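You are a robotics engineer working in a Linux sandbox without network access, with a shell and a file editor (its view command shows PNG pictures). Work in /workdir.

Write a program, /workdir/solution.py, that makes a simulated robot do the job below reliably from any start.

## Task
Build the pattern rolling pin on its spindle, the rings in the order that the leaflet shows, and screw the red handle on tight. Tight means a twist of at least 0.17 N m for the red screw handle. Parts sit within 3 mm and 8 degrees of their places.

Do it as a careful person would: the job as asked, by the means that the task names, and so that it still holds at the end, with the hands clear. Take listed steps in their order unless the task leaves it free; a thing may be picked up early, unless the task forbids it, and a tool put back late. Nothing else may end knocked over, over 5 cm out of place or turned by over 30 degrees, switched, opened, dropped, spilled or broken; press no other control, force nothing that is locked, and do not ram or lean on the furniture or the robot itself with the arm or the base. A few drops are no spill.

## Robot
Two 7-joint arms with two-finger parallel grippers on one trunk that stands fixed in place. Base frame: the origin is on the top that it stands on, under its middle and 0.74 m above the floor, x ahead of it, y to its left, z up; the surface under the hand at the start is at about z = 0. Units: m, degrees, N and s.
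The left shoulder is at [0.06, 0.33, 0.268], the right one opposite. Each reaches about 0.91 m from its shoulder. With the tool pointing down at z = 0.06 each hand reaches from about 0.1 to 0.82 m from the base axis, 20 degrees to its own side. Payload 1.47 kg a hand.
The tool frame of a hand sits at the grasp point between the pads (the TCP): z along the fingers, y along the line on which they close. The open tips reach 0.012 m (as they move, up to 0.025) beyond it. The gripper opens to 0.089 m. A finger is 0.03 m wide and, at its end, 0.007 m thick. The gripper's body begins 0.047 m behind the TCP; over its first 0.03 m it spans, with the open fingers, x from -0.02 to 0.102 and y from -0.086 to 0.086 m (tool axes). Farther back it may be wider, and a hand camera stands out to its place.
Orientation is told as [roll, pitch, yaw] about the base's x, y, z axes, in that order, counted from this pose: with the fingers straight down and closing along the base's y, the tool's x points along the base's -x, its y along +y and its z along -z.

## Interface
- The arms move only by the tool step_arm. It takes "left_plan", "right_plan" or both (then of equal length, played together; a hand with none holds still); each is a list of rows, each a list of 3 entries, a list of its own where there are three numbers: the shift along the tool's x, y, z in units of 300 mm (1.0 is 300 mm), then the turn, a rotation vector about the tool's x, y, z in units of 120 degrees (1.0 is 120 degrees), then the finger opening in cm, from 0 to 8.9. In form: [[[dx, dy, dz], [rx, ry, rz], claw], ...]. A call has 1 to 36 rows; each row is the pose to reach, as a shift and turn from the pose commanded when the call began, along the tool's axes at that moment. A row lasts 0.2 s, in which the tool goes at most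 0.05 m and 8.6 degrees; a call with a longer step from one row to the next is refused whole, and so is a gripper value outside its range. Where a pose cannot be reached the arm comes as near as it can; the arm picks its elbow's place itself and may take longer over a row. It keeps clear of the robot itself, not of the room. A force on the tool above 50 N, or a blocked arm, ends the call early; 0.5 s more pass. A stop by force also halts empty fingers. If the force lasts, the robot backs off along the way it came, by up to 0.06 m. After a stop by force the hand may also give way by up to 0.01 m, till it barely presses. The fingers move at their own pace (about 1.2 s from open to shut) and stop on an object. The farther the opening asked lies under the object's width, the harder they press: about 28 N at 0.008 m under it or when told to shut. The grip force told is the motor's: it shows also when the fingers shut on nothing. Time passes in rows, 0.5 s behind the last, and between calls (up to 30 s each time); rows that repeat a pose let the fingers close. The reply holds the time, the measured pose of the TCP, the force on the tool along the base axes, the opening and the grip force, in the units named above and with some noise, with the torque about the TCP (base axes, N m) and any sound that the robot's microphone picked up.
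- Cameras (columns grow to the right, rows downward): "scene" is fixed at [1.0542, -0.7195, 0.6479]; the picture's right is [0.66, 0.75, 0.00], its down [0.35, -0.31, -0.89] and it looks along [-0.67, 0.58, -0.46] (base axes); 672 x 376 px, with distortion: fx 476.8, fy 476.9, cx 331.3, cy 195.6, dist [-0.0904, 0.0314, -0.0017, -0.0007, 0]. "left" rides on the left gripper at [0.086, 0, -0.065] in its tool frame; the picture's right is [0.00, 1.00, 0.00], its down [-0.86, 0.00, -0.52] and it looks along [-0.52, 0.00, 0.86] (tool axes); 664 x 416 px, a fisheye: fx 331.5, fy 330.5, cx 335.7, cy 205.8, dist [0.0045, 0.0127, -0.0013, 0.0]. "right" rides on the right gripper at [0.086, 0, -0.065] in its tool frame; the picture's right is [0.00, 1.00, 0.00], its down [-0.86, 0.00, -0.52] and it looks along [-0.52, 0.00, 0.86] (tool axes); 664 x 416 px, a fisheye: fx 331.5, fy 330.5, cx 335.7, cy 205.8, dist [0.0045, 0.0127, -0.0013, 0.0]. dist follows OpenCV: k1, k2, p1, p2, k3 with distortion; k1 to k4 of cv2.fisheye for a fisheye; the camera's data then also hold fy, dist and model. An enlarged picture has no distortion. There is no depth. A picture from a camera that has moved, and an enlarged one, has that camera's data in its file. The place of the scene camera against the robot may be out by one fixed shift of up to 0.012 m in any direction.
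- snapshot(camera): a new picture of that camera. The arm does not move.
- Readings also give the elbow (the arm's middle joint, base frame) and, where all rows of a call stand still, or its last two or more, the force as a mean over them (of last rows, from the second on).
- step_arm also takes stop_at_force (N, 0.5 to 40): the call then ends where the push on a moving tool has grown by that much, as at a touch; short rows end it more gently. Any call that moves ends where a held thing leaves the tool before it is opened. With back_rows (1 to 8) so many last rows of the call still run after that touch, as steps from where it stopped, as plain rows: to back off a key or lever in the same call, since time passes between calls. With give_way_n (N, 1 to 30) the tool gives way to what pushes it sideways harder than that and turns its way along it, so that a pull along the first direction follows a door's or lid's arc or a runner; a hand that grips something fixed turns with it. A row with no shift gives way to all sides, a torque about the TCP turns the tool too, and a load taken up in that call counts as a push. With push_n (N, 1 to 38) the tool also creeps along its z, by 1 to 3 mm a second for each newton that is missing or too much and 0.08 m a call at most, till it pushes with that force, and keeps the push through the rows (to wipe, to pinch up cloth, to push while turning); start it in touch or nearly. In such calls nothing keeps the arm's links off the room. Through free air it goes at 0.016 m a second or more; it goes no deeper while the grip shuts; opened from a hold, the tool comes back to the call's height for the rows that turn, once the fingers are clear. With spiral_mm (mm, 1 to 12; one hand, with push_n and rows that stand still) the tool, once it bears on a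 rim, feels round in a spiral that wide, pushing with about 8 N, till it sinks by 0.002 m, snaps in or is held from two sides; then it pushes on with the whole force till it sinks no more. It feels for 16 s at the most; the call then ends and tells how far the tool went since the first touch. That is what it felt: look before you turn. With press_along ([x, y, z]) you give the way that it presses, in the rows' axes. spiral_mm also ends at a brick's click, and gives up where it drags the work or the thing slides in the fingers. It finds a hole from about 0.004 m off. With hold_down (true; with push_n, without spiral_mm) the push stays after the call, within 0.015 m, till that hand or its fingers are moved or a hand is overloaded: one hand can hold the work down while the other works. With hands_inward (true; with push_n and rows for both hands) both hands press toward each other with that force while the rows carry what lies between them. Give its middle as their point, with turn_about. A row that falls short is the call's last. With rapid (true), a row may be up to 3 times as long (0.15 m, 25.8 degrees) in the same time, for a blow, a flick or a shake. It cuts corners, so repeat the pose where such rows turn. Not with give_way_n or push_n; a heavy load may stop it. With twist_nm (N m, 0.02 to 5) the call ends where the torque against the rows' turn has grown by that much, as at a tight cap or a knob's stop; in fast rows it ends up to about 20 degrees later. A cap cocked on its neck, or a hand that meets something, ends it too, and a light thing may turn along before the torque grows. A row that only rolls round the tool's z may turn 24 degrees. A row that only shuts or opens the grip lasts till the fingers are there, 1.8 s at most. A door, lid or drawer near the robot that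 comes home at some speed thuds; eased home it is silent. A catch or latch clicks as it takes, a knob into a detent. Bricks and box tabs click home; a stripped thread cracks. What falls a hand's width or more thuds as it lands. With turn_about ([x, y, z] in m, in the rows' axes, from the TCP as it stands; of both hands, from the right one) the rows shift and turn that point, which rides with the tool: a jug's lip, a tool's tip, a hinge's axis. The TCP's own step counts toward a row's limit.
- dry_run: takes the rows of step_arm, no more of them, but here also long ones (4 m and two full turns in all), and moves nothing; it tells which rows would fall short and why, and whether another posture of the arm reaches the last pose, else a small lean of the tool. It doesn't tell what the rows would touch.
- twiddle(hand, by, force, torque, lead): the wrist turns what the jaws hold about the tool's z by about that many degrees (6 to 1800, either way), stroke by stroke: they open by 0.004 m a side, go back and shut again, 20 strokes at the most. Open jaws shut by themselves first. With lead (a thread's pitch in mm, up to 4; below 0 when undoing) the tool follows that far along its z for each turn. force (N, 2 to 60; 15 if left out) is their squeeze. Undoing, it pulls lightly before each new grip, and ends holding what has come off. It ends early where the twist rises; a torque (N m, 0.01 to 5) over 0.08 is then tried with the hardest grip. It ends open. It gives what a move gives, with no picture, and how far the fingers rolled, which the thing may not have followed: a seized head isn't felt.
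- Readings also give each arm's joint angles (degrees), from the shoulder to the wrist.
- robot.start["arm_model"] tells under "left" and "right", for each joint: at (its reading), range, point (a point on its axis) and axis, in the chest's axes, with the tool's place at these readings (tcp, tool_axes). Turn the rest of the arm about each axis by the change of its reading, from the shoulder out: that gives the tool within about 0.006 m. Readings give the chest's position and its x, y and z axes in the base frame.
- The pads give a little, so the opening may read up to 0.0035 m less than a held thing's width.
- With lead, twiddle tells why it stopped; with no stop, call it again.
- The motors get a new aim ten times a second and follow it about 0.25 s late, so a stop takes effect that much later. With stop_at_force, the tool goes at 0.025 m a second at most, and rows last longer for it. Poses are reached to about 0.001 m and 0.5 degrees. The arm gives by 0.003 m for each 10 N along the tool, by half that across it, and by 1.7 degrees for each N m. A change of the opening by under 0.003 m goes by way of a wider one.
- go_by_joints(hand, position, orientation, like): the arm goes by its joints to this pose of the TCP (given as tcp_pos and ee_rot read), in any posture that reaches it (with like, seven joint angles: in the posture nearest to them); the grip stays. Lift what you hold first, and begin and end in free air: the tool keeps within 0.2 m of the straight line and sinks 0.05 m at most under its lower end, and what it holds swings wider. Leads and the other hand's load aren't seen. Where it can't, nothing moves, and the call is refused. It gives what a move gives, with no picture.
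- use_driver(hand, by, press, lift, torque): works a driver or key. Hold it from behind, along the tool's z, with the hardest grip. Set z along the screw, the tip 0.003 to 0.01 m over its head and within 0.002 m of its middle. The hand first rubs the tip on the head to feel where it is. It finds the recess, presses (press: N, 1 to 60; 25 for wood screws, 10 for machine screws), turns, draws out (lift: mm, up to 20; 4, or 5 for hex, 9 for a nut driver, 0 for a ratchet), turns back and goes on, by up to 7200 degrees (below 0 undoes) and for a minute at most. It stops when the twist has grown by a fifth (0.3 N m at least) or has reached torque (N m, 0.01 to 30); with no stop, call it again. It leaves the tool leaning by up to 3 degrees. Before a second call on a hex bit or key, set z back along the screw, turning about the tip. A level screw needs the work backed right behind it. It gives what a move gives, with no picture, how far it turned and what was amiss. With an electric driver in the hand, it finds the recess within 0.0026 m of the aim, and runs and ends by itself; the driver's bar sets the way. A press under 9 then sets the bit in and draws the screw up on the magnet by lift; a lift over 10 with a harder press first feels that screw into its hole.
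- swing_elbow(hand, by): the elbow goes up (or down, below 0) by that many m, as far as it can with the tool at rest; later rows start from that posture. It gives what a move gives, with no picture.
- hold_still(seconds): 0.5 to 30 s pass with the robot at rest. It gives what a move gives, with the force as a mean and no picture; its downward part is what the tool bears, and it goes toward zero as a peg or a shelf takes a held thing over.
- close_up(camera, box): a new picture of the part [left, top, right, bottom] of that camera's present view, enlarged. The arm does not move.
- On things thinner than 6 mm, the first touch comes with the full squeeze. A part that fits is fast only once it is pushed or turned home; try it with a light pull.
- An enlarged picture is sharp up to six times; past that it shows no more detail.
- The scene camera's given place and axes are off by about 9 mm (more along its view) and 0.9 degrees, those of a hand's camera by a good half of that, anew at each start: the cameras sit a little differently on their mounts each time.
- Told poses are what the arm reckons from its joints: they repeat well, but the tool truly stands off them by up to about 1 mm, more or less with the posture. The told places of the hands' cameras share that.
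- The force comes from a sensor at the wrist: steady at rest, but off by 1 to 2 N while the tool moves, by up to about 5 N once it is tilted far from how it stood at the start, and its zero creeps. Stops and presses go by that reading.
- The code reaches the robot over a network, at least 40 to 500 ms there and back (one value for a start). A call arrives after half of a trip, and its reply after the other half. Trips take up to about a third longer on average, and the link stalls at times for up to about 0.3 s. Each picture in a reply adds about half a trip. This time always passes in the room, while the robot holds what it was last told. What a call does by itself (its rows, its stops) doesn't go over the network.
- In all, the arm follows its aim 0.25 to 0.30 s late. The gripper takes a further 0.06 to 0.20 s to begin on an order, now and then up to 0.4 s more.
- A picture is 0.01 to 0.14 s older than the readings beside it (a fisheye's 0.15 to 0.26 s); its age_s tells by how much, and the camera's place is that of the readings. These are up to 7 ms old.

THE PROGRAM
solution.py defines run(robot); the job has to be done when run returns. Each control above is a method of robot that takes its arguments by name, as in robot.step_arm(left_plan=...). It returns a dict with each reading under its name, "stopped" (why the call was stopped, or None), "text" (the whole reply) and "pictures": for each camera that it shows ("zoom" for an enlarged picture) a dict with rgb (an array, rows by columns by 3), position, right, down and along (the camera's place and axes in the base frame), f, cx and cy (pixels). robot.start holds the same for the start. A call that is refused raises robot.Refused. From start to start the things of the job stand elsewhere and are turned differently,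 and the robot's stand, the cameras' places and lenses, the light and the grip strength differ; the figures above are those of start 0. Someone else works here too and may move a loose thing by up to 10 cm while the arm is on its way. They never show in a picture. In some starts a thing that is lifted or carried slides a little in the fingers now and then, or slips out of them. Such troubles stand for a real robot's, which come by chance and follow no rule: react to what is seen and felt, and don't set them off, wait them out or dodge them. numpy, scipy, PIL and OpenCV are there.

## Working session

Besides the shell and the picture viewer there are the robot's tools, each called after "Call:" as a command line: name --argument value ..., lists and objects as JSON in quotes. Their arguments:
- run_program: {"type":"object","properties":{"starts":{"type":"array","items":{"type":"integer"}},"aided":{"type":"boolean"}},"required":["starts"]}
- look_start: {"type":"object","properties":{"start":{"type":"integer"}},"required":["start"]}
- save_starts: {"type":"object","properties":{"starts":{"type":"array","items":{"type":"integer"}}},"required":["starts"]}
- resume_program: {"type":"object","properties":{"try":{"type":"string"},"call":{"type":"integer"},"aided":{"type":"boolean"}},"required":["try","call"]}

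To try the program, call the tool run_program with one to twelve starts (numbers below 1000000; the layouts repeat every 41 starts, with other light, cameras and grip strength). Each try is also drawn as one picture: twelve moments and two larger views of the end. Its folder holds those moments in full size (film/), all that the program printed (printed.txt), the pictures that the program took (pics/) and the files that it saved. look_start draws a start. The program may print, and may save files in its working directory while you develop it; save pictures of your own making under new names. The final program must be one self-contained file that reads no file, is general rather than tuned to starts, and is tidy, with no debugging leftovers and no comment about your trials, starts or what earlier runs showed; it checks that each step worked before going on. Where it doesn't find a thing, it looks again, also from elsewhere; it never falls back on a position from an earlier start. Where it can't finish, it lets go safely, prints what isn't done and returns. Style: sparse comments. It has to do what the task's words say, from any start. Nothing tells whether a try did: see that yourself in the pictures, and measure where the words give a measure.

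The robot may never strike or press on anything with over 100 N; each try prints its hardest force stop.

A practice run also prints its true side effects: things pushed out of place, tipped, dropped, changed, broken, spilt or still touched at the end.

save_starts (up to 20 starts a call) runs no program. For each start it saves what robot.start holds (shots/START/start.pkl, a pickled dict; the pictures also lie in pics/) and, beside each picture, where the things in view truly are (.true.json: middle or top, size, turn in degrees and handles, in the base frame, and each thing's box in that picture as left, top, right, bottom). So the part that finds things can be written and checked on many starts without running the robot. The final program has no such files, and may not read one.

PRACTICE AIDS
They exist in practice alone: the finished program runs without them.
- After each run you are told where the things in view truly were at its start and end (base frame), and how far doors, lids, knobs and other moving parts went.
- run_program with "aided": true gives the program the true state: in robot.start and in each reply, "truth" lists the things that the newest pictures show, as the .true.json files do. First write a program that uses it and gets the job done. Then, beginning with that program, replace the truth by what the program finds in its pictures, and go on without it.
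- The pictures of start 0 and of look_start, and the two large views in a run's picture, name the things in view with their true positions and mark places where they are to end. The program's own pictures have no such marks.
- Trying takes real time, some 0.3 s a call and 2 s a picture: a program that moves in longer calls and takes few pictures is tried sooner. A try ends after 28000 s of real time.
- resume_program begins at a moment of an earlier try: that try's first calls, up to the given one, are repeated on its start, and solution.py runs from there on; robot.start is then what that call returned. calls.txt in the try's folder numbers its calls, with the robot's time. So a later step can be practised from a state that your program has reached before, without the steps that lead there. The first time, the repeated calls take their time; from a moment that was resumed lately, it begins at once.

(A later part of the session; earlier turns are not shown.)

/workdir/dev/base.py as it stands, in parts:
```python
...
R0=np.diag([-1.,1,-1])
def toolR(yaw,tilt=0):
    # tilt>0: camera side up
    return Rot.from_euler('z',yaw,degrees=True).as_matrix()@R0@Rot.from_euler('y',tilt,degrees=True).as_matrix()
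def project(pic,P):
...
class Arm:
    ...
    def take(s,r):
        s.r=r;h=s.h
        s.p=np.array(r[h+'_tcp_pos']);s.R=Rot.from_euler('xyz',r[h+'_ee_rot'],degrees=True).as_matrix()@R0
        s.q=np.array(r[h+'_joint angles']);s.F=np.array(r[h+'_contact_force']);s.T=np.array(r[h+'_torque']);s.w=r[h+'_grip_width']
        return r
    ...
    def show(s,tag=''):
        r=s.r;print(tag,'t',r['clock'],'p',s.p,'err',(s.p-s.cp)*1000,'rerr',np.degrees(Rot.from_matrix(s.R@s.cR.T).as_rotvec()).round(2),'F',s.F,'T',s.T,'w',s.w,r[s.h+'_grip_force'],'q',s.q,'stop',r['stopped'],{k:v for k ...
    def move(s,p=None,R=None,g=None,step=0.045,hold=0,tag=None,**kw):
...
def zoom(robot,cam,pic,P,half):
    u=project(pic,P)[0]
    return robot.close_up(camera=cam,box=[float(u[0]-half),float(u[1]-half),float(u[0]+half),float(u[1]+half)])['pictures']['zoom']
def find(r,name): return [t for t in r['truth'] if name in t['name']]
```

View /workdir/pics/m.png

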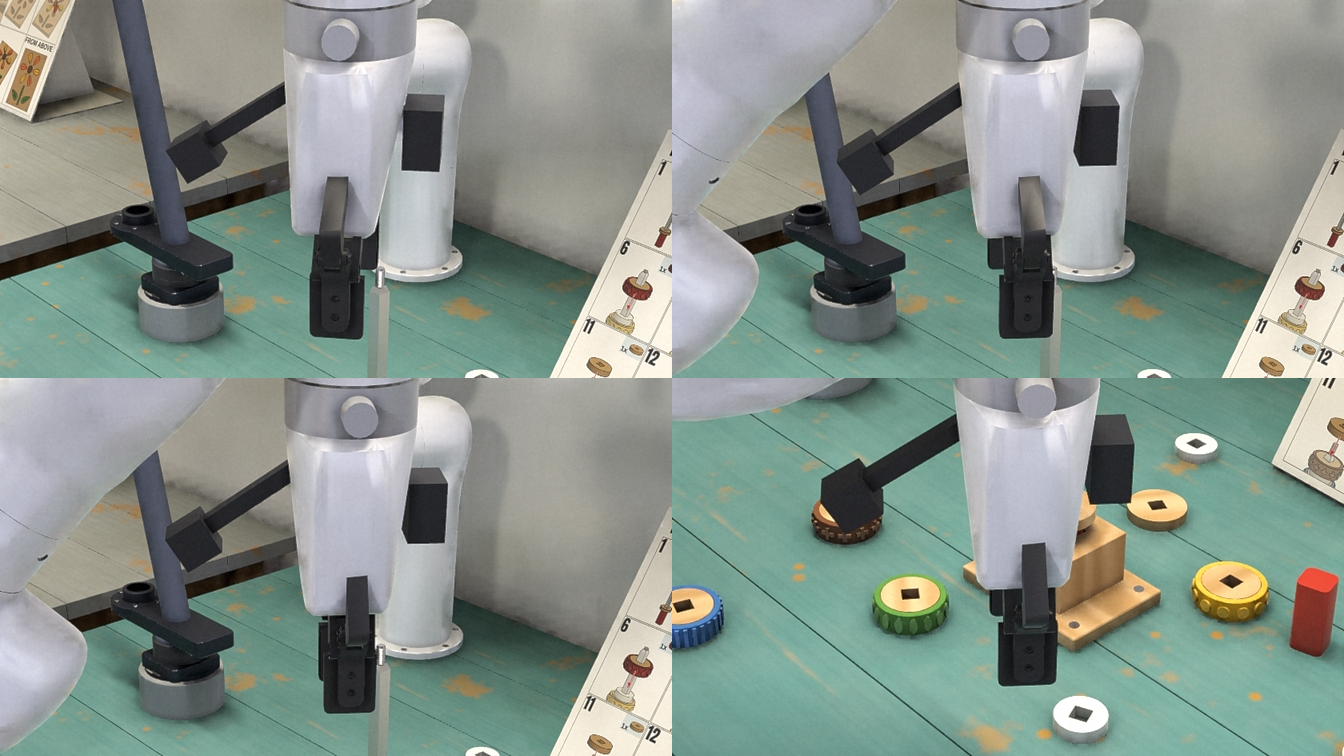

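```bash
cd /workdir; cat > dev/kin.py <<'E'
class Kin:
    def __init__(s,start,h):
        m=start['arm_model'][h]
        C=np.array(start['chest axes']).T; o=np.array(start['chest position'])
        C=np.eye(3); o=np.array([0,0,o[2]])
        s.q0=np.radians(m['at']);s.lim=np.radians(m['range'])
        s.pt=np.array(m['point'])@C.T+o; s.ax=np.array(m['axis'])@C.T; s.ax/=np.linalg.norm(s.ax,axis=1)[:,None]
        s.p0=C@np.array(m['tcp'])+o; s.R0=C@np.array(m['tool_axes']).T
    def fk(s,q):
        R=np.eye(3);t=np.zeros(3);P=[];A=[]
        for i in range(7):
            P.append(R@s.pt[i]+t);A.append(R@s.ax[i])
            r=Rot.from_rotvec(s.ax[i]*(q[i]-s.q0[i])).as_matrix()
            t=t+R@(s.pt[i]-r@s.pt[i]);R=R@r
        return R@s.p0+t,R@s.R0,np.array(P),np.array(A)
    def ik(s,p,R,q,it=100):
        q=q.copy()
        for _ in range(it):
            a,b,P,A=s.fk(q)
            e=np.r_[p-a,0.3*Rot.from_matrix(R@b.T).as_rotvec()]
            if np.linalg.norm(e)<1e-5:return q
            J=np.r_[np.cross(A,a-P).T,0.3*A.T]
            d=J.T@np.linalg.solve(J@J.T+1e-4*np.eye(6),e)
            q=np.clip(q+d/max(1,abs(d).max()/0.3),s.lim[:,0]+.03,s.lim[:,1]-.03)
        return None
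E
cat > /tmp/t.py <<'E'
exec(open('/workdir/dev/base.py').read());exec(open('/workdir/dev/kin.py').read())
import json
for s in (0,10):
  d=pickle.load(open(f'/workdir/shots/{s}/start.pkl','rb'))
  for h in ('left','right'):
    K=Kin(d,h)
    p,R,P,A=K.fk(np.zeros(7)); print(h,p,R,P,A,sep='\n')
d=pickle.load(open(f'/workdir/shots/0/start.pkl','rb'))
K=Kin(d,'right')
print(K.fk(np.radians([134.2, -90.3, -42.9, 106.2, -73.4, 134.9, -165.2]))[0],[0.4759, -0.2641, 0.3151])
print(K.fk(np.radians([128.5 , -99.3 , -64.9 , 111.1 , -90. ,  116.7, -175.2]))[0],[ 0.5499, -0.2493,  0.1492])
pic=json.load(open('/workdir/runs/005_start0/pics/005_zoom.json'));pic={k:np.array(v) if isinstance(v,list) else v for k,v in pic.items()}
im=cv2.resize(cv2.imread('/workdir/runs/005_start0/pics/005_zoom.png'),None,fx=2,fy=2,interpolation=cv2.INTER_CUBIC)
R=toolR(41);p=np.array([0.5504,-0.25,0.3298])
for x in np.arange(-.08,.121,.02):
    for z in np.arange(-.16,.021,.02):
        u=project(pic,p+R@[x,0,z])[0]*2+1
        cv2.circle(im,tuple(u.round().astype(int)),2,(0,0,255) if abs(x)<1e-6 or abs(z)<1e-6 else (0,255,255),-1)
u=project(pic,p+R@[.086,0,-.065])[0]*2+1;cv2.circle(im,tuple(u.round().astype(int)),3,(255,0,255),-1)
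cv2.imwrite('/workdir/pics/m.png',im)
E
python3 /tmp/t.py
```

```text
left
[-0.0409  0.33    1.1505]
[[-1.      0.0001  0.    ]
 [-0.0001 -1.     -0.    ]
 [ 0.     -0.      1.    ]]
[[ 0.06    0.33    0.2682]
 [ 0.06    0.33    0.2682]
 [ 0.06    0.33    0.5612]
 [ 0.1125  0.33    0.5612]
 [ 0.035   0.33    0.9036]
 [ 0.035   0.33    0.9036]
 [-0.041   0.33    1.0007]]
[[ 0.      0.     -1.    ]
 [-0.      1.      0.    ]
 [ 0.     -0.     -1.    ]
 [-0.0001  1.     -0.    ]
 [-0.0001 -0.     -1.    ]
 [-0.0002  1.      0.0001]
 [-0.      0.     -1.    ]]
right
[-0.0409 -0.33    1.1505]
[[-1.     -0.0001  0.0002]
 [ 0.0001 -1.      0.0001]
 [ 0.0002  0.0001  1.    ]]
[[ 0.06   -0.33    0.2682]
 [ 0.06   -0.33    0.2682]
 [ 0.0601 -0.33    0.5613]
 [ 0.1125 -0.33    0.5612]
 [ 0.035  -0.3301  0.9037]
 [ 0.035  -0.3301  0.9037]
 [-0.0409 -0.33    1.0007]]
[[ 0.      0.      1.    ]
 [-0.      1.      0.    ]
 [ 0.0001  0.      1.    ]
 [ 0.0001  1.      0.    ]
 [ 0.0002  0.0001  1.    ]
 [ 0.0001  1.     -0.    ]
 [ 0.0002  0.0001  1.    ]]
left
[-0.0409  0.33    1.1502]
[[-1.     -0.      0.0001]
 [ 0.     -1.     -0.0001]
 [ 0.0001 -0.0001  1.    ]]
[[ 0.06    0.33    0.2679]
 [ 0.06    0.33    0.2679]
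 [ 0.0601  0.33    0.561 ]
 [ 0.1126  0.33    0.5609]
 [ 0.0351  0.33    0.9034]
 [ 0.0351  0.33    0.9034]
 [-0.0409  0.33    1.0004]]
[[ 0.      0.     -1.    ]
 [ 0.      1.      0.    ]
 [-0.     -0.     -1.    ]
 [ 0.0001  1.      0.    ]
 [ 0.      0.     -1.    ]
 [ 0.      1.      0.0001]
 [-0.0001  0.0001 -1.    ]]
right
[-0.0411 -0.3299  1.1502]
[[-1.     -0.0001 -0.0001]
 [ 0.0001 -1.      0.    ]
 [-0.0001 -0.      1.    ]]
[[ 0.06   -0.33    0.2679]
 [ 0.06   -0.33    0.2679]
 [ 0.06   -0.33    0.5609]
 [ 0.1125 -0.3299  0.5609]
 [ 0.035  -0.33    0.9034]
 [ 0.035  -0.33    0.9034]
 [-0.0411 -0.33    1.0004]]
[[ 0.      0.      1.    ]
 [ 0.0001  1.      0.    ]
 [-0.      0.      1.    ]
 [ 0.0001  1.      0.0001]
 [-0.     -0.0001  1.    ]
 [ 0.0003  1.      0.    ]
 [-0.0001  0.      1.    ]]
[ 0.4757 -0.2646  0.3151] [0.4759, -0.2641, 0.3151]
[ 0.5498 -0.2489  0.1497] [0.5499, -0.2493, 0.1492]
```

View /workdir/pics/m.png

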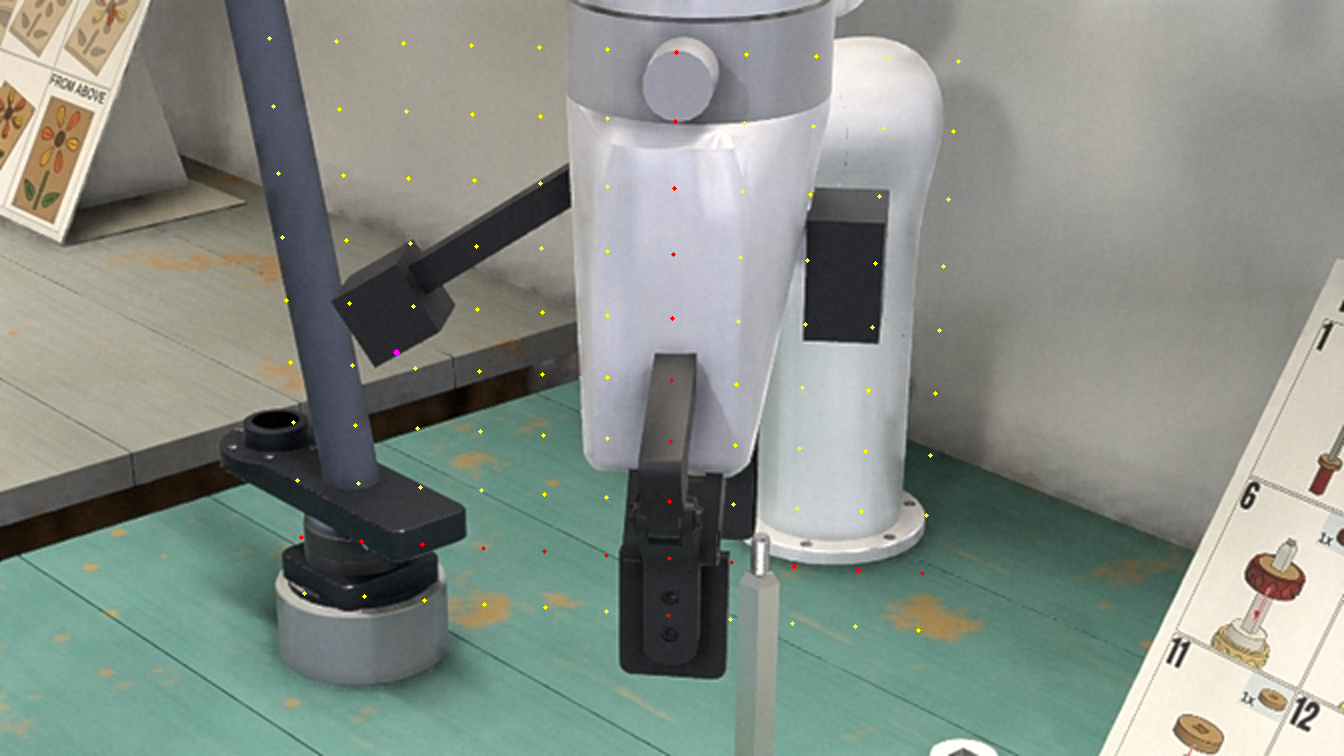

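```bash
cd /workdir; cat > dev/kin.py <<'E'
def turn(axis,a):
    a=np.asarray(a,float);c,s=np.cos(a),np.sin(a)
    i,j={'x':(1,2),'y':(2,0),'z':(0,1)}[axis]
    R=np.zeros(a.shape+(3,3));R[...,3-i-j,3-i-j]=1
    R[...,i,i]=R[...,j,j]=c;R[...,j,i]=s;R[...,i,j]=-s
    return R
def unit(v): return v/(np.linalg.norm(v,axis=-1,keepdims=True)+1e-12)
def T(R): return np.swapaxes(R,-1,-2)
class Kin:
    def __init__(s,start,h):
        m=start['arm_model'][h]
        s.lim=np.radians(m['range'])
        pts=np.array(m['point']+[m['tcp']]);ax=unit(np.array(m['axis']))
        for i in range(6,-1,-1):
            r=Rot.from_rotvec(-ax[i]*np.radians(m['at'][i]))
            pts[i+1:]=r.apply(pts[i+1:]-pts[i])+pts[i]
            if i<6: ax[i+1:]=r.apply(ax[i+1:])
        s.sign=np.sign(ax.sum(1))
        s.S=pts[0]+start['chest position']
        s.upper,s.fore,s.hand,s.tool=np.diff(pts[[0,3,4,6,7]],axis=0)*[1,0,1]
    def fk(s,q):
        q=np.asarray(q)*s.sign;R=np.eye(3);F=[]
        for i,a in enumerate('zyzyzyz'):
            R=R@turn(a,q[...,i]);F.append(R)
        E=s.S+F[2]@s.upper;W=E+F[3]@s.fore;G=W+F[5]@s.hand
        return G+F[6]@s.tool,F[6]*[-1,-1,1],F,(E,W,G)
    def ik(s,p,R,q7=np.radians(np.arange(-170,171,4))):
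        R7=R*[-1,-1,1];q7=np.asarray(q7)*s.sign[6]
        R6=R7@turn('z',-q7);D=p-R7@s.tool-R6@s.hand-s.S
        d=np.linalg.norm(D,axis=1);a,b=np.linalg.norm(s.upper),np.linalg.norm(s.fore)
        with np.errstate(invalid='ignore'):
            q4=np.arccos((d*d-a*a-b*b)/(2*a*b))+np.arctan2(*s.upper[::2])-np.arctan2(*s.fore[::2])
            L=s.upper@turn('y',q4)+s.fore
            D6=np.einsum('nji,nj->ni',R6,D)
            out=[]
            for side in (1,-1):
                q5=np.arcsin(-D6[:,1]/L[:,0])
                q5=q5 if side>0 else np.pi-q5
                q6=np.arctan2(L[:,0]*np.cos(q5),L[:,2])-np.arctan2(D6[:,0],D6[:,2])
                R3=R6@T(turn('y',q4)@turn('z',q5)@turn('y',q6))
                for f in (1,-1):
                    out.append(np.c_[np.arctan2(f*R3[:,1,2],f*R3[:,0,2]),f*np.arccos(np.clip(R3[:,2,2],-1,1)),np.arctan2(f*R3[:,2,1],-f*R3[:,2,0]),q4,q5,q6,q7])
        q=np.concatenate(out)*s.sign;q=(q+np.pi)%(2*np.pi)-np.pi
        return q[((q>s.lim[:,0]+.05)&(q<s.lim[:,1]-.05)).all(1)]
E
cat > /tmp/t.py <<'E'
exec(open('/workdir/dev/base.py').read());exec(open('/workdir/dev/kin.py').read())
import time
d=pickle.load(open(f'/workdir/shots/0/start.pkl','rb'))
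for h in ('left','right'):
    K=Kin(d,h);print(K.S,K.upper,K.fore,K.hand,K.tool,K.sign)
    q=np.radians(d[h+'_joint angles']);p,R,_,_=K.fk(q);print(p,R,d[h+'_tcp_pos'])
    t=time.time();Q=K.ik(p,R);print(time.time()-t,len(Q),abs(K.fk(Q)[0]-p).max(),abs(K.fk(Q)[1]-R).max())
    print(np.degrees(q),np.degrees(K.ik(p,R,[q[6]])))
    print(np.c_[np.degrees(Q),K.fk(Q)[3][0]][::3])
E
python3 /tmp/t.py
```

```text
[0.06   0.33   0.2682] [ 0.0525 -0.      0.293 ] [-0.0775  0.      0.3424] [-0.076  0.     0.097] [ 0.0001 -0.      0.1498] [-1.  1. -1.  1. -1.  1. -1.]
[0.487  0.0621 0.3637] [[-1.     -0.0014 -0.0003]
 [-0.0014  1.      0.0005]
 [ 0.0003  0.0005 -1.    ]] [0.4867, 0.0614, 0.364]
0.0004954338073730469 56 6.661338147750939e-16 1.3962897678354569e-15
[  16.1    6.    17.3   87.8   -1.8   86.5 -146.5] [[  16.1    6.    17.3   87.8   -1.8   86.5 -146.5]
 [-163.9   -6.  -162.7   87.8   -1.8   86.5 -146.5]]
[[  99.2883   31.2544  -91.6418   86.0775   31.3084   94.2243 -170.        0.0875    0.1728    0.5195]
 [  93.9698   14.76    -72.1173   87.4403   14.0199   88.0212 -158.        0.1036    0.2365    0.5474]
 [  10.5136    6.2219   23.3791   87.7945   -2.4845   86.523  -146.        0.1345    0.295     0.5543]
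 [ -33.482    19.426    79.7722   87.1336  -19.1154   89.354  -134.        0.1771    0.3455    0.5414]
 [ -34.1629   36.8032   95.9982   85.4696  -36.9112   97.2508 -122.        0.2309    0.3829    0.5061]
 [ -26.0152   58.4687  112.8435   82.8302  -58.6958  113.2096 -110.        0.2961    0.3914    0.4388]
 [ -80.7117  -31.2544   88.3582   86.0775   31.3084   94.2243 -170.        0.0875    0.1728    0.5195]
 [ -86.0302  -14.76    107.8827   87.4403   14.0199   88.0212 -158.        0.1036    0.2365    0.5474]
 [-169.4864   -6.2219 -156.6209   87.7945   -2.4845   86.523  -146.        0.1345    0.295     0.5543]
 [ 146.518   -19.426  -100.2278   87.1336  -19.1154   89.354  -134.        0.1771    0.3455    0.5414]
 [ 145.8371  -36.8032  -84.0018   85.4696  -36.9112   97.2508 -122.        0.2309    0.3829    0.5061]
 [ 153.9848  -58.4687  -67.1565   82.8302  -58.6958  113.2096 -110.        0.2961    0.3914    0.4388]
 [  18.4818   95.2215  170.0712   84.6965 -136.553   165.573  -118.        0.3383    0.2274    0.2931]
 [   6.3905   91.0351  156.9912   81.7399 -110.993   155.2831 -106.        0.3497    0.2769    0.3112]
 [-140.573   -96.4319    4.6245   86.6426  154.617   169.1985 -166.        0.2921    0.1446    0.2874]
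 [-145.5433  -96.9025    1.3615   87.6711  171.518   170.6956 -154.        0.3058    0.1629    0.2851]
 [-153.3049  -96.6638   -3.3196   87.1336 -160.8846  169.9414 -134.        0.3241    0.1938    0.2863]
 [-159.0735  -95.7649   -7.7257   85.4696 -143.0888  167.1673 -122.        0.3347    0.2174    0.2905]
 [-168.1915  -93.2413  -16.7825   82.8302 -121.3042  160.3109 -110.        0.346     0.2547    0.3018]]
[ 0.06   -0.33    0.2682] [0.0525 0.     0.293 ] [-0.0775 -0.      0.3425] [-0.0759  0.      0.097 ] [ 0.     -0.      0.1498] [1. 1. 1. 1. 1. 1. 1.]
[ 0.4297 -0.2391  0.3423] [[-1.      0.0001  0.0007]
 [ 0.0001  1.     -0.0011]
 [-0.0007 -0.0011 -1.    ]] [0.4294, -0.239, 0.3419]
0.0003116130828857422 96 4.996003610813204e-16 1.2427125301028852e-15
[  92.   -42.6  -53.3  115.   -33.    93.2 -134.7] [[ -88.    42.6  126.7  115.   -33.    93.2 -134.7]
 [  92.   -42.6  -53.3  115.   -33.    93.2 -134.7]]
[[-150.4163   19.524   167.0596  117.2951   -4.4115   81.773  -162.        0.0226   -0.3648    0.5615]
 [-114.5681   26.6708  139.7451  116.7075  -17.0179   84.5105 -150.        0.0511   -0.4312    0.548 ]
 [ -92.7302   38.7247  128.1139  115.4544  -29.5636   90.7764 -138.        0.0937   -0.4898    0.5171]
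 [ -76.5905   53.8051  125.6413  113.5922  -42.034   101.2493 -126.        0.1522   -0.5325    0.4659]
 [ -60.8017   71.2873  130.0055  111.2016  -54.4767  116.8911 -114.        0.2252   -0.5432    0.3942]
 [ -41.043    89.493   142.4364  108.3823  -67.1137  138.5937 -102.        0.3017   -0.498     0.3124]
 [ -11.7749  102.9399  167.0518  105.248   -81.4007  167.2984  -90.        0.3532   -0.3791    0.2525]
 [  61.1547   94.5477 -148.3869  107.466    71.0665  146.3922  126.        0.2267   -0.0843    0.2895]
 [  83.0996   76.9798 -132.8212  110.3926   58.2426  122.7616  138.        0.1316   -0.0592    0.369 ]
 [  99.6014   58.9973 -126.2503  112.9235   45.7797  105.3695  150.        0.0625   -0.0911    0.4457]
 [ 115.1402   43.1226 -126.5548  114.9544   33.327    93.448   162.        0.0228   -0.1514    0.5034]
 [  -0.9483  -19.4577   12.1955  117.3026    4.0058   81.739  -170.        0.011    -0.3181    0.5616]
 [  43.4947  -21.1239  -24.1087  117.1755   -8.618    82.3203 -158.        0.0306   -0.3875    0.5588]
 [  73.815   -30.2892  -45.4944  116.3615  -21.2081   86.181  -146.        0.0636   -0.4518    0.5398]
 [  92.9637  -43.4494  -53.523   114.8978  -33.7282   93.7565 -134.        0.1114   -0.5064    0.5024]
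 [ 108.504   -59.4036  -53.6631  112.8494  -46.1793  105.838  -122.        0.1751   -0.5407    0.4441]
 [ 125.111   -77.4388  -46.8912  110.3041  -58.6457  123.4214 -110.        0.2514   -0.5355    0.367 ]
 [ 147.2972  -94.936   -31.0182  107.3666  -71.4968  147.2602  -98.        0.3235   -0.467     0.2878]
 [-139.4471 -102.7463   13.8962  105.3524   80.8331  166.1967  118.        0.2939   -0.1465    0.2533]
 [-110.6036  -89.0578   38.0404  108.4785   66.6985  137.7968  130.        0.1931   -0.0678    0.3144]
 [ -91.0356  -70.8388   50.2066  111.2857   54.0759  116.2978  142.        0.1051   -0.065     0.3961]
 [ -75.3157  -53.4246   54.39    113.6607   41.6342  100.8379  154.        0.0463   -0.1092    0.4674]
 [ -59.1421  -38.4247   51.7483  115.5045   29.1616   90.5142  166.        0.0151   -0.1744    0.518 ]
 [  68.9669   29.2006  -83.8691   86.5566 -151.035   -89.9682  -14.        0.1618   -0.2107    0.5212]
 [  60.4759   18.69    -62.6272   85.1752 -163.4917  -86.1067   -2.        0.1581   -0.2514    0.538 ]
 [ -17.0799   13.4869   39.0796   84.6798  171.4351  -84.8164   22.        0.1729   -0.3301    0.5436]
 [ -37.2328   22.1661   71.53     85.5976  158.9291  -87.2454   34.        0.1904   -0.3666    0.5333]
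 [ -41.9871   33.3995   89.4127   87.2312  146.5051  -92.0058   46.        0.2154   -0.3992    0.5125]
 [-112.5822  -25.4679  102.0353   86.0181 -155.1774  -88.415   -10.        0.1596   -0.2243    0.528 ]
 [-126.0928  -15.7725  128.0298   84.8766 -167.6616  -85.3233    2.        0.1587   -0.2649    0.5414]
 [ 153.3232  -15.9406 -127.2787   84.9017  167.2593  -85.3886   26.        0.178    -0.3425    0.5412]
 [ 140.1725  -25.7018 -101.6257   86.0667  154.7775  -88.5527   38.        0.1979   -0.378     0.5276]]
```

```bash
cd /workdir; cat >> dev/kin.py <<'E'
def goj(A,p,R,tag=None):
    K=Kin(A.robot.start0 if hasattr(A,'xx') else START,A.h)
    Q=K.ik(np.array(p,float),R,np.radians(np.arange(-170,171,1.)))
    E=K.fk(Q)[3][0]
    c=np.linalg.norm(Q-np.radians(A.q),axis=1)*0.3-E[:,2]*10
    q=np.degrees(Q[c.argmin()])
    t=A.r['clock']
    r=A.take(A.robot.go_by_joints(hand=A.h,position=list(map(float,p)),orientation=Rot.from_matrix(R@R0).as_euler('xyz',degrees=True).tolist(),like=q.tolist()))
    A.cp,A.cR=np.array(p,float),R
    if tag is not None: A.show(tag);print('    like',q.round(1),'dt',r['clock']-t)
    return r
def tr(r,name):
    for t in find(r,name): print('   TRUE',t['name'],t['centre'],t['yaw'],t['tilt'])
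E
cat > dev/e2.py <<'E'
def run(robot):
    global START
    START=robot.start
    A=Arm(robot,'right');B=Arm(robot,'left')
    sc=robot.start['pictures']['scene']
    B.move([0.3,0.3,0.45],tag='B')
    sp=np.array([0.4,-0.07,0.0])
    def ring(t,yaw,tilt,x0,ztcp,yaw2,deep):
        c=np.array(t['centre']);R=toolR(yaw,tilt)
        p=c-R@[x0,0,0];p[2]=ztcp
        off=R.T@(c-p);print(t['name'],'off',off)
        w=t['size'][0]*100
        goj(A,[p[0],p[1],0.3],R,'goj')
        A.move(p+[0,0,0.04],g=w+1.8,tag='pre')
        A.move(p,step=0.01,tag='down')
        A.move(g=w-0.6,tag='shut')
        A.move([p[0],p[1],0.3],tag='up')
        R2=toolR(yaw2,tilt)
        at=lambda z: sp+[0,0,z]-R2@off
        goj(A,at(0.29),R2,'goj')
        A.move(at(0.26),hold=1,tag='over')
        pic=robot.snapshot(camera='right');tr(pic,t['name']);tr(pic,'spindle')
        zoom(robot,'right',pic['pictures']['right'],sp+[0,0,0.245],70)
        A.move(at(0.20),step=0.01,stop_at_force=8,tag='thread')
        A.move(at(deep),step=0.01,stop_at_force=6,tag='deep')
        r=robot.snapshot(camera='scene');tr(r,t['name']);tr(r,'spindle')
        zoom(robot,'scene',sc,sp+[0,0,0.18],60)
        A.move(A.cp+[0,0,0.003])
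        A.move(g=w+1.5,hold=0,tag='open')
        A.move(A.cp+[0,0,0.3-A.cp[2]],tag='away')
        r=robot.snapshot(camera='scene');tr(r,t['name']);tr(r,'spindle')
    S=robot.start
    ring(find(S,'green')[0],146-270,0,0,0.024,-180,0.15)
    ring(find(S,'spacer')[1],-156,37,-0.008,0.027,-180,0.085)
    ring(find(S,'yellow')[0],-180,37,-0.008,0.027,-180,0.085)
E
cat dev/base.py dev/kin.py dev/e2.py > solution.py
```

```text
(no output)
```

Call:
run_program --starts '[0]' --aided true

```text
start 0: the program crashed; ended at 42 s after 24 calls; force stops 0; side effects: pp spacer1 is still touched; picture: runs/006_start0/film.png
truly, at the start (base frame, m): green leaf ring middle [0.349, -0.172, 0.009], turned 146.0 degrees; white spacer middle [0.331, 0.157, 0.005], turned 89.0 degrees; yellow dot ring middle [0.491, 0.014, 0.009], turned -90.0 degrees; white spacer middle [0.517, -0.164, 0.005], turned -156.0 degrees; red diamond ring middle [0.652, 0.073, 0.009], turned 160.0 degrees; white spacer middle [0.294, 0.073, 0.005], turned -77.0 degrees; blue stripe ring middle [0.254, -0.303, 0.009], turned -106.0 degrees; white spacer middle [0.665, -0.054, 0.005], turned -64.0 degrees; brown cross ring middle [0.227, -0.138, 0.009], turned -100.0 degrees; wooden end disc middle [0.377, 0.059, 0.005], turned -117.0 degrees; red screw handle middle [0.561, 0.018, 0.028], turned -75.0 degrees; square spindle middle [0.4, -0.07, 0.123], turned 0.0 degrees; pin leaflet middle [0.607, 0.266, 0.133], turned -4.0 degrees
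truly, at the end (base frame, m): green leaf ring middle [0.4, -0.07, 0.086], turned 90.0 degrees; white spacer middle [0.331, 0.157, 0.005], turned 89.0 degrees; yellow dot ring middle [0.491, 0.014, 0.009], turned -90.0 degrees; white spacer middle [0.516, -0.164, 0.276], turned -156.0 degrees; red diamond ring middle [0.652, 0.073, 0.009], turned 160.0 degrees; white spacer middle [0.294, 0.073, 0.005], turned -77.0 degrees; blue stripe ring middle [0.254, -0.303, 0.009], turned -106.0 degrees; white spacer middle [0.665, -0.054, 0.005], turned -64.0 degrees; brown cross ring middle [0.227, -0.138, 0.009], turned -100.0 degrees; wooden end disc middle [0.377, 0.059, 0.005], turned -117.0 degrees; red screw handle middle [0.561, 0.018, 0.028], turned -75.0 degrees; square spindle middle [0.4, -0.07, 0.123], turned 0.0 degrees
1  -3. ] dt 2.5
pre t 34.8 p [ 0.5225 -0.161   0.0667] err [-0.3367  0.4013 -0.3   ] rerr [0.07 0.03 0.06] F [-0.3 -0.2  0.1] T [ 0.01 -0.01  0.  ] w 0.054 0.2 q [-34.2  34.7  66.3 144.5  52.8 -34.2 -65.1] stop None {"right joints allow a turn about the tool's z of": [300.0, -280.0], 'hardest press of base, trunk or arm so far': '42 N', 'stops so far': 1}
down t 36.6 p [ 0.5225 -0.1615  0.027 ] err [-0.3367 -0.0987  0.    ] rerr [ 0.11 -0.06 -0.04] F [-0.6 -0.1  0. ] T [ 0.02 -0.06 -0.01] w 0.054 0.1 q [-30.7  44.4  60.5 143.9  44.1 -41.4 -62.7] stop None {"right joints allow a turn about the tool's z of": [300.0, -290.0], 'hardest press of base, trunk or arm so far': '42 N', 'stops so far': 1}
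shut t 38.8 p [ 0.5231 -0.1614  0.0287] err [0.2633 0.0013 1.7   ] rerr [ 0.05 -0.31 -0.06] F [-0.3 -1.9  4.4] T [0.05 0.   0.06] w 0.0348 10.6 q [-30.7  44.3  60.6 144.   44.  -41.5 -62.7] stop None {"right joints allow a turn about the tool's z of": [300.0, -290.0], 'hardest press of base, trunk or arm so far': '42 N', 'stops so far': 1}
up t 41.0 p [ 0.5223 -0.1612  0.3002] err [-0.5367  0.2013  0.2   ] rerr [ 0.04 -0.09 -0.1 ] F [-0.1 -0.4  0.5] T [0.03 0.05 0.03] w 0.0348 10.5 q [-30.4 -28.8  46.7 137.7  47.5  32.1 -38.7] stop None {"right joints allow a turn about the tool's z of": [230.0, -220.0], 'hardest press of base, trunk or arm so far': '42 N', 'stops so far': 1}
Traceback (most recent call last):
  File "solution.py", line 138, in run
    ring(find(S,'spacer')[1],-156,37,-0.008,0.027,-180,0.085)
    ~~~~^^^^^^^^^^^^^^^^^^^^^^^^^^^^^^^^^^^^^^^^^^^^^^^^^^^^^
  File "solution.py", line 124, in ring
    goj(A,at(0.29),R2,'goj')
    ~~~^^^^^^^^^^^^^^^^^^^^^
  File "solution.py", line 99, in goj
    r=A.take(A.robot.go_by_joints(hand=A.h,position=list(map(float,p)),orientation=Rot.from_matrix(R@R0).as_euler('xyz',degrees=True).tolist(),like=q.tolist()))
             ~~~~~~~~~~~~~~~~~~~~^^^^^^^^^^^^^^^^^^^^^^^^^^^^^^^^^^^^^^^^^^^^^^^^^^^^^^^^^^^^^^^^^^^^^^^^^^^^^^^^^^^^^^^^^^^^^^^^^^^^^^^^^^^^^^^^^^^^^^^^^^^^^^
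Refused: it found no way there; nothing moved
```

```bash
cd /workdir; sed -e "s/\"right joints allow a turn about the tool's z of\"/turn/" runs/006_start0/printed.txt | cut -c1-400  | head -21; python3 - <<'E'
import cv2,numpy as np,glob
f=sorted(glob.glob('/workdir/runs/006_start0/pics/*zoom.png'))
ims=[cv2.imread(x) for x in f[:2]]
ims=[cv2.resize(i,None,fx=500/i.shape[0],fy=500/i.shape[0]) for i in ims]
cv2.imwrite('/workdir/pics/m.png',np.hstack(ims))
E
```

```text
B t 3.2 p [0.3016 0.2959 0.4478] err [ 1.6 -4.1 -2.2] rerr [-0.1 -0.3 -0.2] F [0.1 0.1 0.2] T [-0.01  0.01  0.  ] w 0.0888 0.0 q [  11.7  -39.    -1.9  113.6   -1.2  105.  -170.2] stop stopped in row 7 (left hand): the arm was blocked (forearm on something outside); the commanded pose is now the measured one {"left joints allow a turn about the tool's z of": [100.0, -360.0], 'the left forearm lean
green leaf ring off [0.    0.    0.015]
goj t 6.4 p [ 0.3491 -0.1724  0.3001] err [ 0.1 -0.4  0.1] rerr [-0.06 -0.08 -0.2 ] F [ 0.2 -0.2  0.2] T [0.03 0.03 0.  ] w 0.0888 0.0 q [ 40.8 -29.9  -9.6 132.4  -5.   77.1 -22.2] stop None {'hardest press of base, trunk or arm so far': '42 N', 'stops so far': 1}
    like [ 41.9 -29.9 -10.5 132.4  -5.3  77.1 -22. ] dt 6.4
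pre t 8.4 p [ 0.3481 -0.172   0.0639] err [-0.9  0.  -0.1] rerr [-0.17  0.11 -0.2 ] F [-0.1  0.   0.2] T [-0.01 -0.01  0.  ] w 0.0729 0.1 q [ 40.1  -8.1 -12.  157.1  -3.3  31.  -24.6] stop None {turn: [200.0, -190.0], 'hardest press of base, trunk or arm so far': '42 N', 'stops so far': 1}
down t 10.1 p [ 0.3488 -0.1725  0.024 ] err [-0.2 -0.5  0. ] rerr [ 0.   0.  -0.1] F [ 0.1 -0.1  0.2] T [0.   0.01 0.  ] w 0.0729 0.1 q [ 40.5   0.4 -11.9 158.    0.1  21.6 -27.3] stop None {turn: [200.0, -140.0], 'hardest press of base, trunk or arm so far': '42 N', 'stops so far': 1}
shut t 12.1 p [ 0.3487 -0.1726  0.0242] err [-0.3 -0.6  0.2] rerr [-0.06 -0.08 -0.2 ] F [0.  0.1 0.3] T [-0.01  0.01  0.  ] w 0.0548 16.2 q [ 40.5   0.4 -11.9 158.    0.1  21.6 -27.3] stop None {turn: [200.0, -140.0], 'hardest press of base, trunk or arm so far': '42 N', 'stops so far': 1}
up t 14.3 p [ 0.3486 -0.1723  0.3   ] err [-0.4 -0.3  0. ] rerr [-0.06 -0.08 -0.2 ] F [ 0.2  0.  -0.2] T [-0.01  0.03  0.  ] w 0.0548 15.8 q [ 40.3 -30.   -9.2 132.6  -4.7  77.  -22.4] stop None {turn: [280.0, -230.0], 'hardest press of base, trunk or arm so far': '42 N', 'stops so far': 1}
goj t 16.5 p [ 0.3998 -0.0695  0.3049] err [-0.2  0.5 -0.1] rerr [-0.2 -0.   0.2] F [ 0.1  0.  -0.2] T [0.01 0.01 0.  ] w 0.0548 16.5 q [ 38.5  -9.8  -0.9 114.8  -0.3  75.2  37.5] stop None {'hardest press of base, trunk or arm so far': '42 N', 'stops so far': 1}
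    like [ 41.7  -9.9  -3.9 115.   -0.7  75.   38. ] dt 2.1999999999999993
over t 17.8 p [ 0.4    -0.0702  0.2749] err [ 0.  -0.2 -0.1] rerr [-0.2 -0.   0.2] F [ 0.2 -0.2 -0.2] T [0.03 0.01 0.  ] w 0.0548 16.4 q [ 38.3  -9.4  -0.8 119.3  -0.2  70.2  37.4] stop None {turn: [140.0, -210.0], 'hardest press of base, trunk or arm so far': '42 N', 'stops so far': 1}
   TRUE green leaf ring [0.401, -0.07, 0.26] 90.0 0
   TRUE square spindle [0.4, -0.07, 0.123] 0.0 0
thread t 21.9 p [ 0.3997 -0.0701  0.2146] err [-0.3 -0.1 -0.4] rerr [-0.2  0.1  0.2] F [-0.1 -0.1 -0.1] T [ 0.01 -0.01  0.  ] w 0.0548 16.2 q [ 37.9  -6.9  -0.4 126.8  -0.2  60.3  37.4] stop None {turn: [140.0, -210.0], 'hardest press of base, trunk or arm so far': '42 N', 'stops so far': 1}
deep t 24.2 p [ 0.4002 -0.0699  0.1864] err [ 0.2  0.1 21.4] rerr [-0.2  0.1  0.2] F [-0.6 -0.5  0.8] T [-0.01  0.03 -0.01] w 0.0548 15.9 q [ 37.6  -4.9  -0.2 129.5  -0.1  55.6  37.3] stop stopped in row 5 (right hand): the force on the tool changed by as much as was asked; the commanded pose now lies on the row's line, as far along as the tool got {turn: [140.0, -210.0], 'hardest press of base, t
   TRUE green leaf ring [0.401, -0.07, 0.171] 90.0 0
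   TRUE square spindle [0.4, -0.07, 0.123] 0.0 0
open t 27.7 p [ 0.4001 -0.0701  0.1892] err [-0.1 -0.2 -0.2] rerr [0. 0. 0.] F [0.  0.  0.2] T [ 0.   -0.01  0.  ] w 0.0699 0.0 q [ 37.6  -5.2  -0.2 129.4  -0.1  56.   37.3] stop None {turn: [140.0, -210.0], 'hardest press of base, trunk or arm so far': '42 N', 'stops so far': 1}
away t 29.2 p [ 0.3998 -0.0712  0.2998] err [-0.4 -1.3 -0.2] rerr [ 0.1 -0.1 -0. ] F [ 0.1 -0.2 -0.2] T [0.02 0.02 0.  ] w 0.0699 0.1 q [ 36.9 -10.    0.4 115.8   0.   74.3  37.1] stop None {turn: [140.0, -210.0], 'hardest press of base, trunk or arm so far': '42 N', 'stops so far': 1}
   TRUE green leaf ring [0.4, -0.07, 0.086] 90.0 0
   TRUE square spindle [0.4, -0.07, 0.123] 0.0 0
```

View /workdir/pics/m.png

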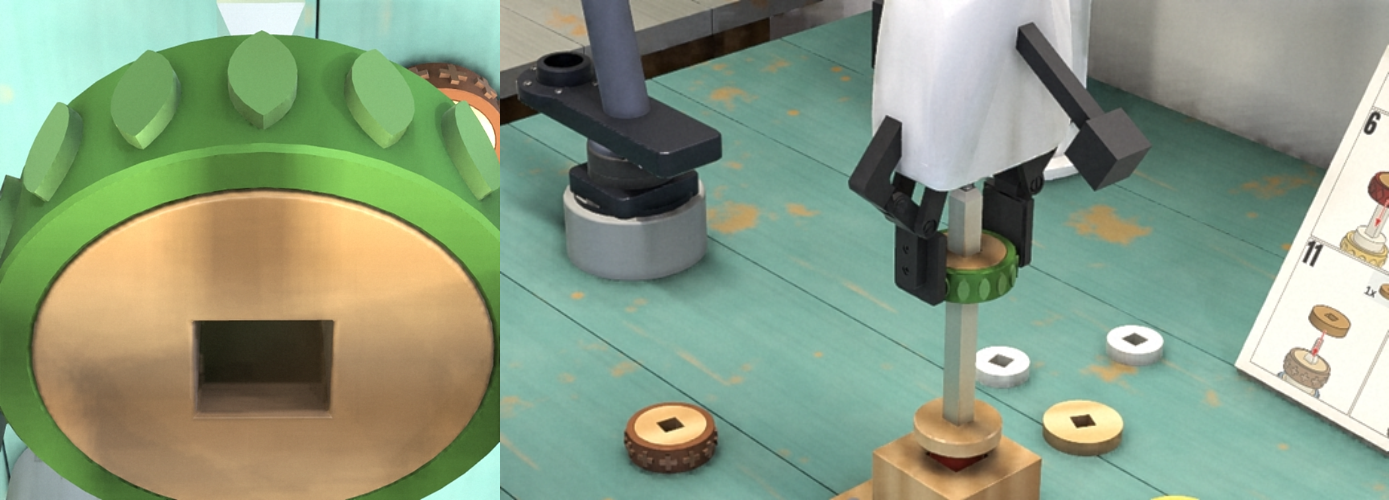

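```bash
cd /workdir; head -1 runs/006_start0/printed.txt; grep -n "^goj" runs/006_start0/printed.txt | tail -1 | cut -c1-300; sed -n 22,24p runs/006_start0/printed.txt | cut -c1-300; ls runs/006_start0/film; python3 - <<'E'
import cv2,numpy as np,glob
f=sorted(glob.glob('/workdir/runs/006_start0/film/*.png'))
ims=[cv2.imread(x) for x in [f[1],f[-2]]]+[cv2.imread(f'/workdir/shots/{s}/pics/000_scene.png') for s in (7,14,10,38)]
ims=[cv2.resize(i,(1008,564),interpolation=cv2.INTER_CUBIC) for i in ims]
cv2.imwrite('/workdir/pics/m.png',np.vstack([np.hstack(ims[i:i+2]) for i in (0,2,4)]))
E
```

```text
B t 3.2 p [0.3016 0.2959 0.4478] err [ 1.6 -4.1 -2.2] rerr [-0.1 -0.3 -0.2] F [0.1 0.1 0.2] T [-0.01  0.01  0.  ] w 0.0888 0.0 q [  11.7  -39.    -1.9  113.6   -1.2  105.  -170.2] stop stopped in row 7 (left hand): the arm was blocked (forearm on something outside); the commanded pose is now the measured one {"left joints allow a turn about the tool's z of": [100.0, -360.0], 'the left forearm leant on something, up to 42 N': '', 'hardest press of base, trunk or arm so far': '42 N', 'stops so far': 1}
23:goj t 31.7 p [ 0.5228 -0.1615  0.2998] err [-0.0367 -0.0987 -0.2   ] rerr [0.22 0.1  0.18] F [-0.2 -0.2  0.4] T [0.01 0.02 0.01] w 0.0699 0.0 q [ 30.4 -20.1 -10.8 140.8  -1.1  22.1  -4.2] stop None {'hardest press of base, trunk or arm so far': '42 N', 'stops so far': 1}
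white spacer off [-0.0183  0.      0.0137]
goj t 31.7 p [ 0.5228 -0.1615  0.2998] err [-0.0367 -0.0987 -0.2   ] rerr [0.22 0.1  0.18] F [-0.2 -0.2  0.4] T [0.01 0.02 0.01] w 0.0699 0.0 q [ 30.4 -20.1 -10.8 140.8  -1.1  22.1  -4.2] stop None {'hardest press of base, trunk or arm so far': '42 N', 'stops so far': 1}
    like [ 30.9 -20.2 -11.2 140.8  -2.4  22.1  -3. ] dt 2.5
00_0s.png
01_6s.png
02_12s.png
03_12s.png
04_18s.png
05_24s.png
06_25s.png
07_29s.png
08_35s.png
09_35s.png
10_41s.png
11_42s.png
```

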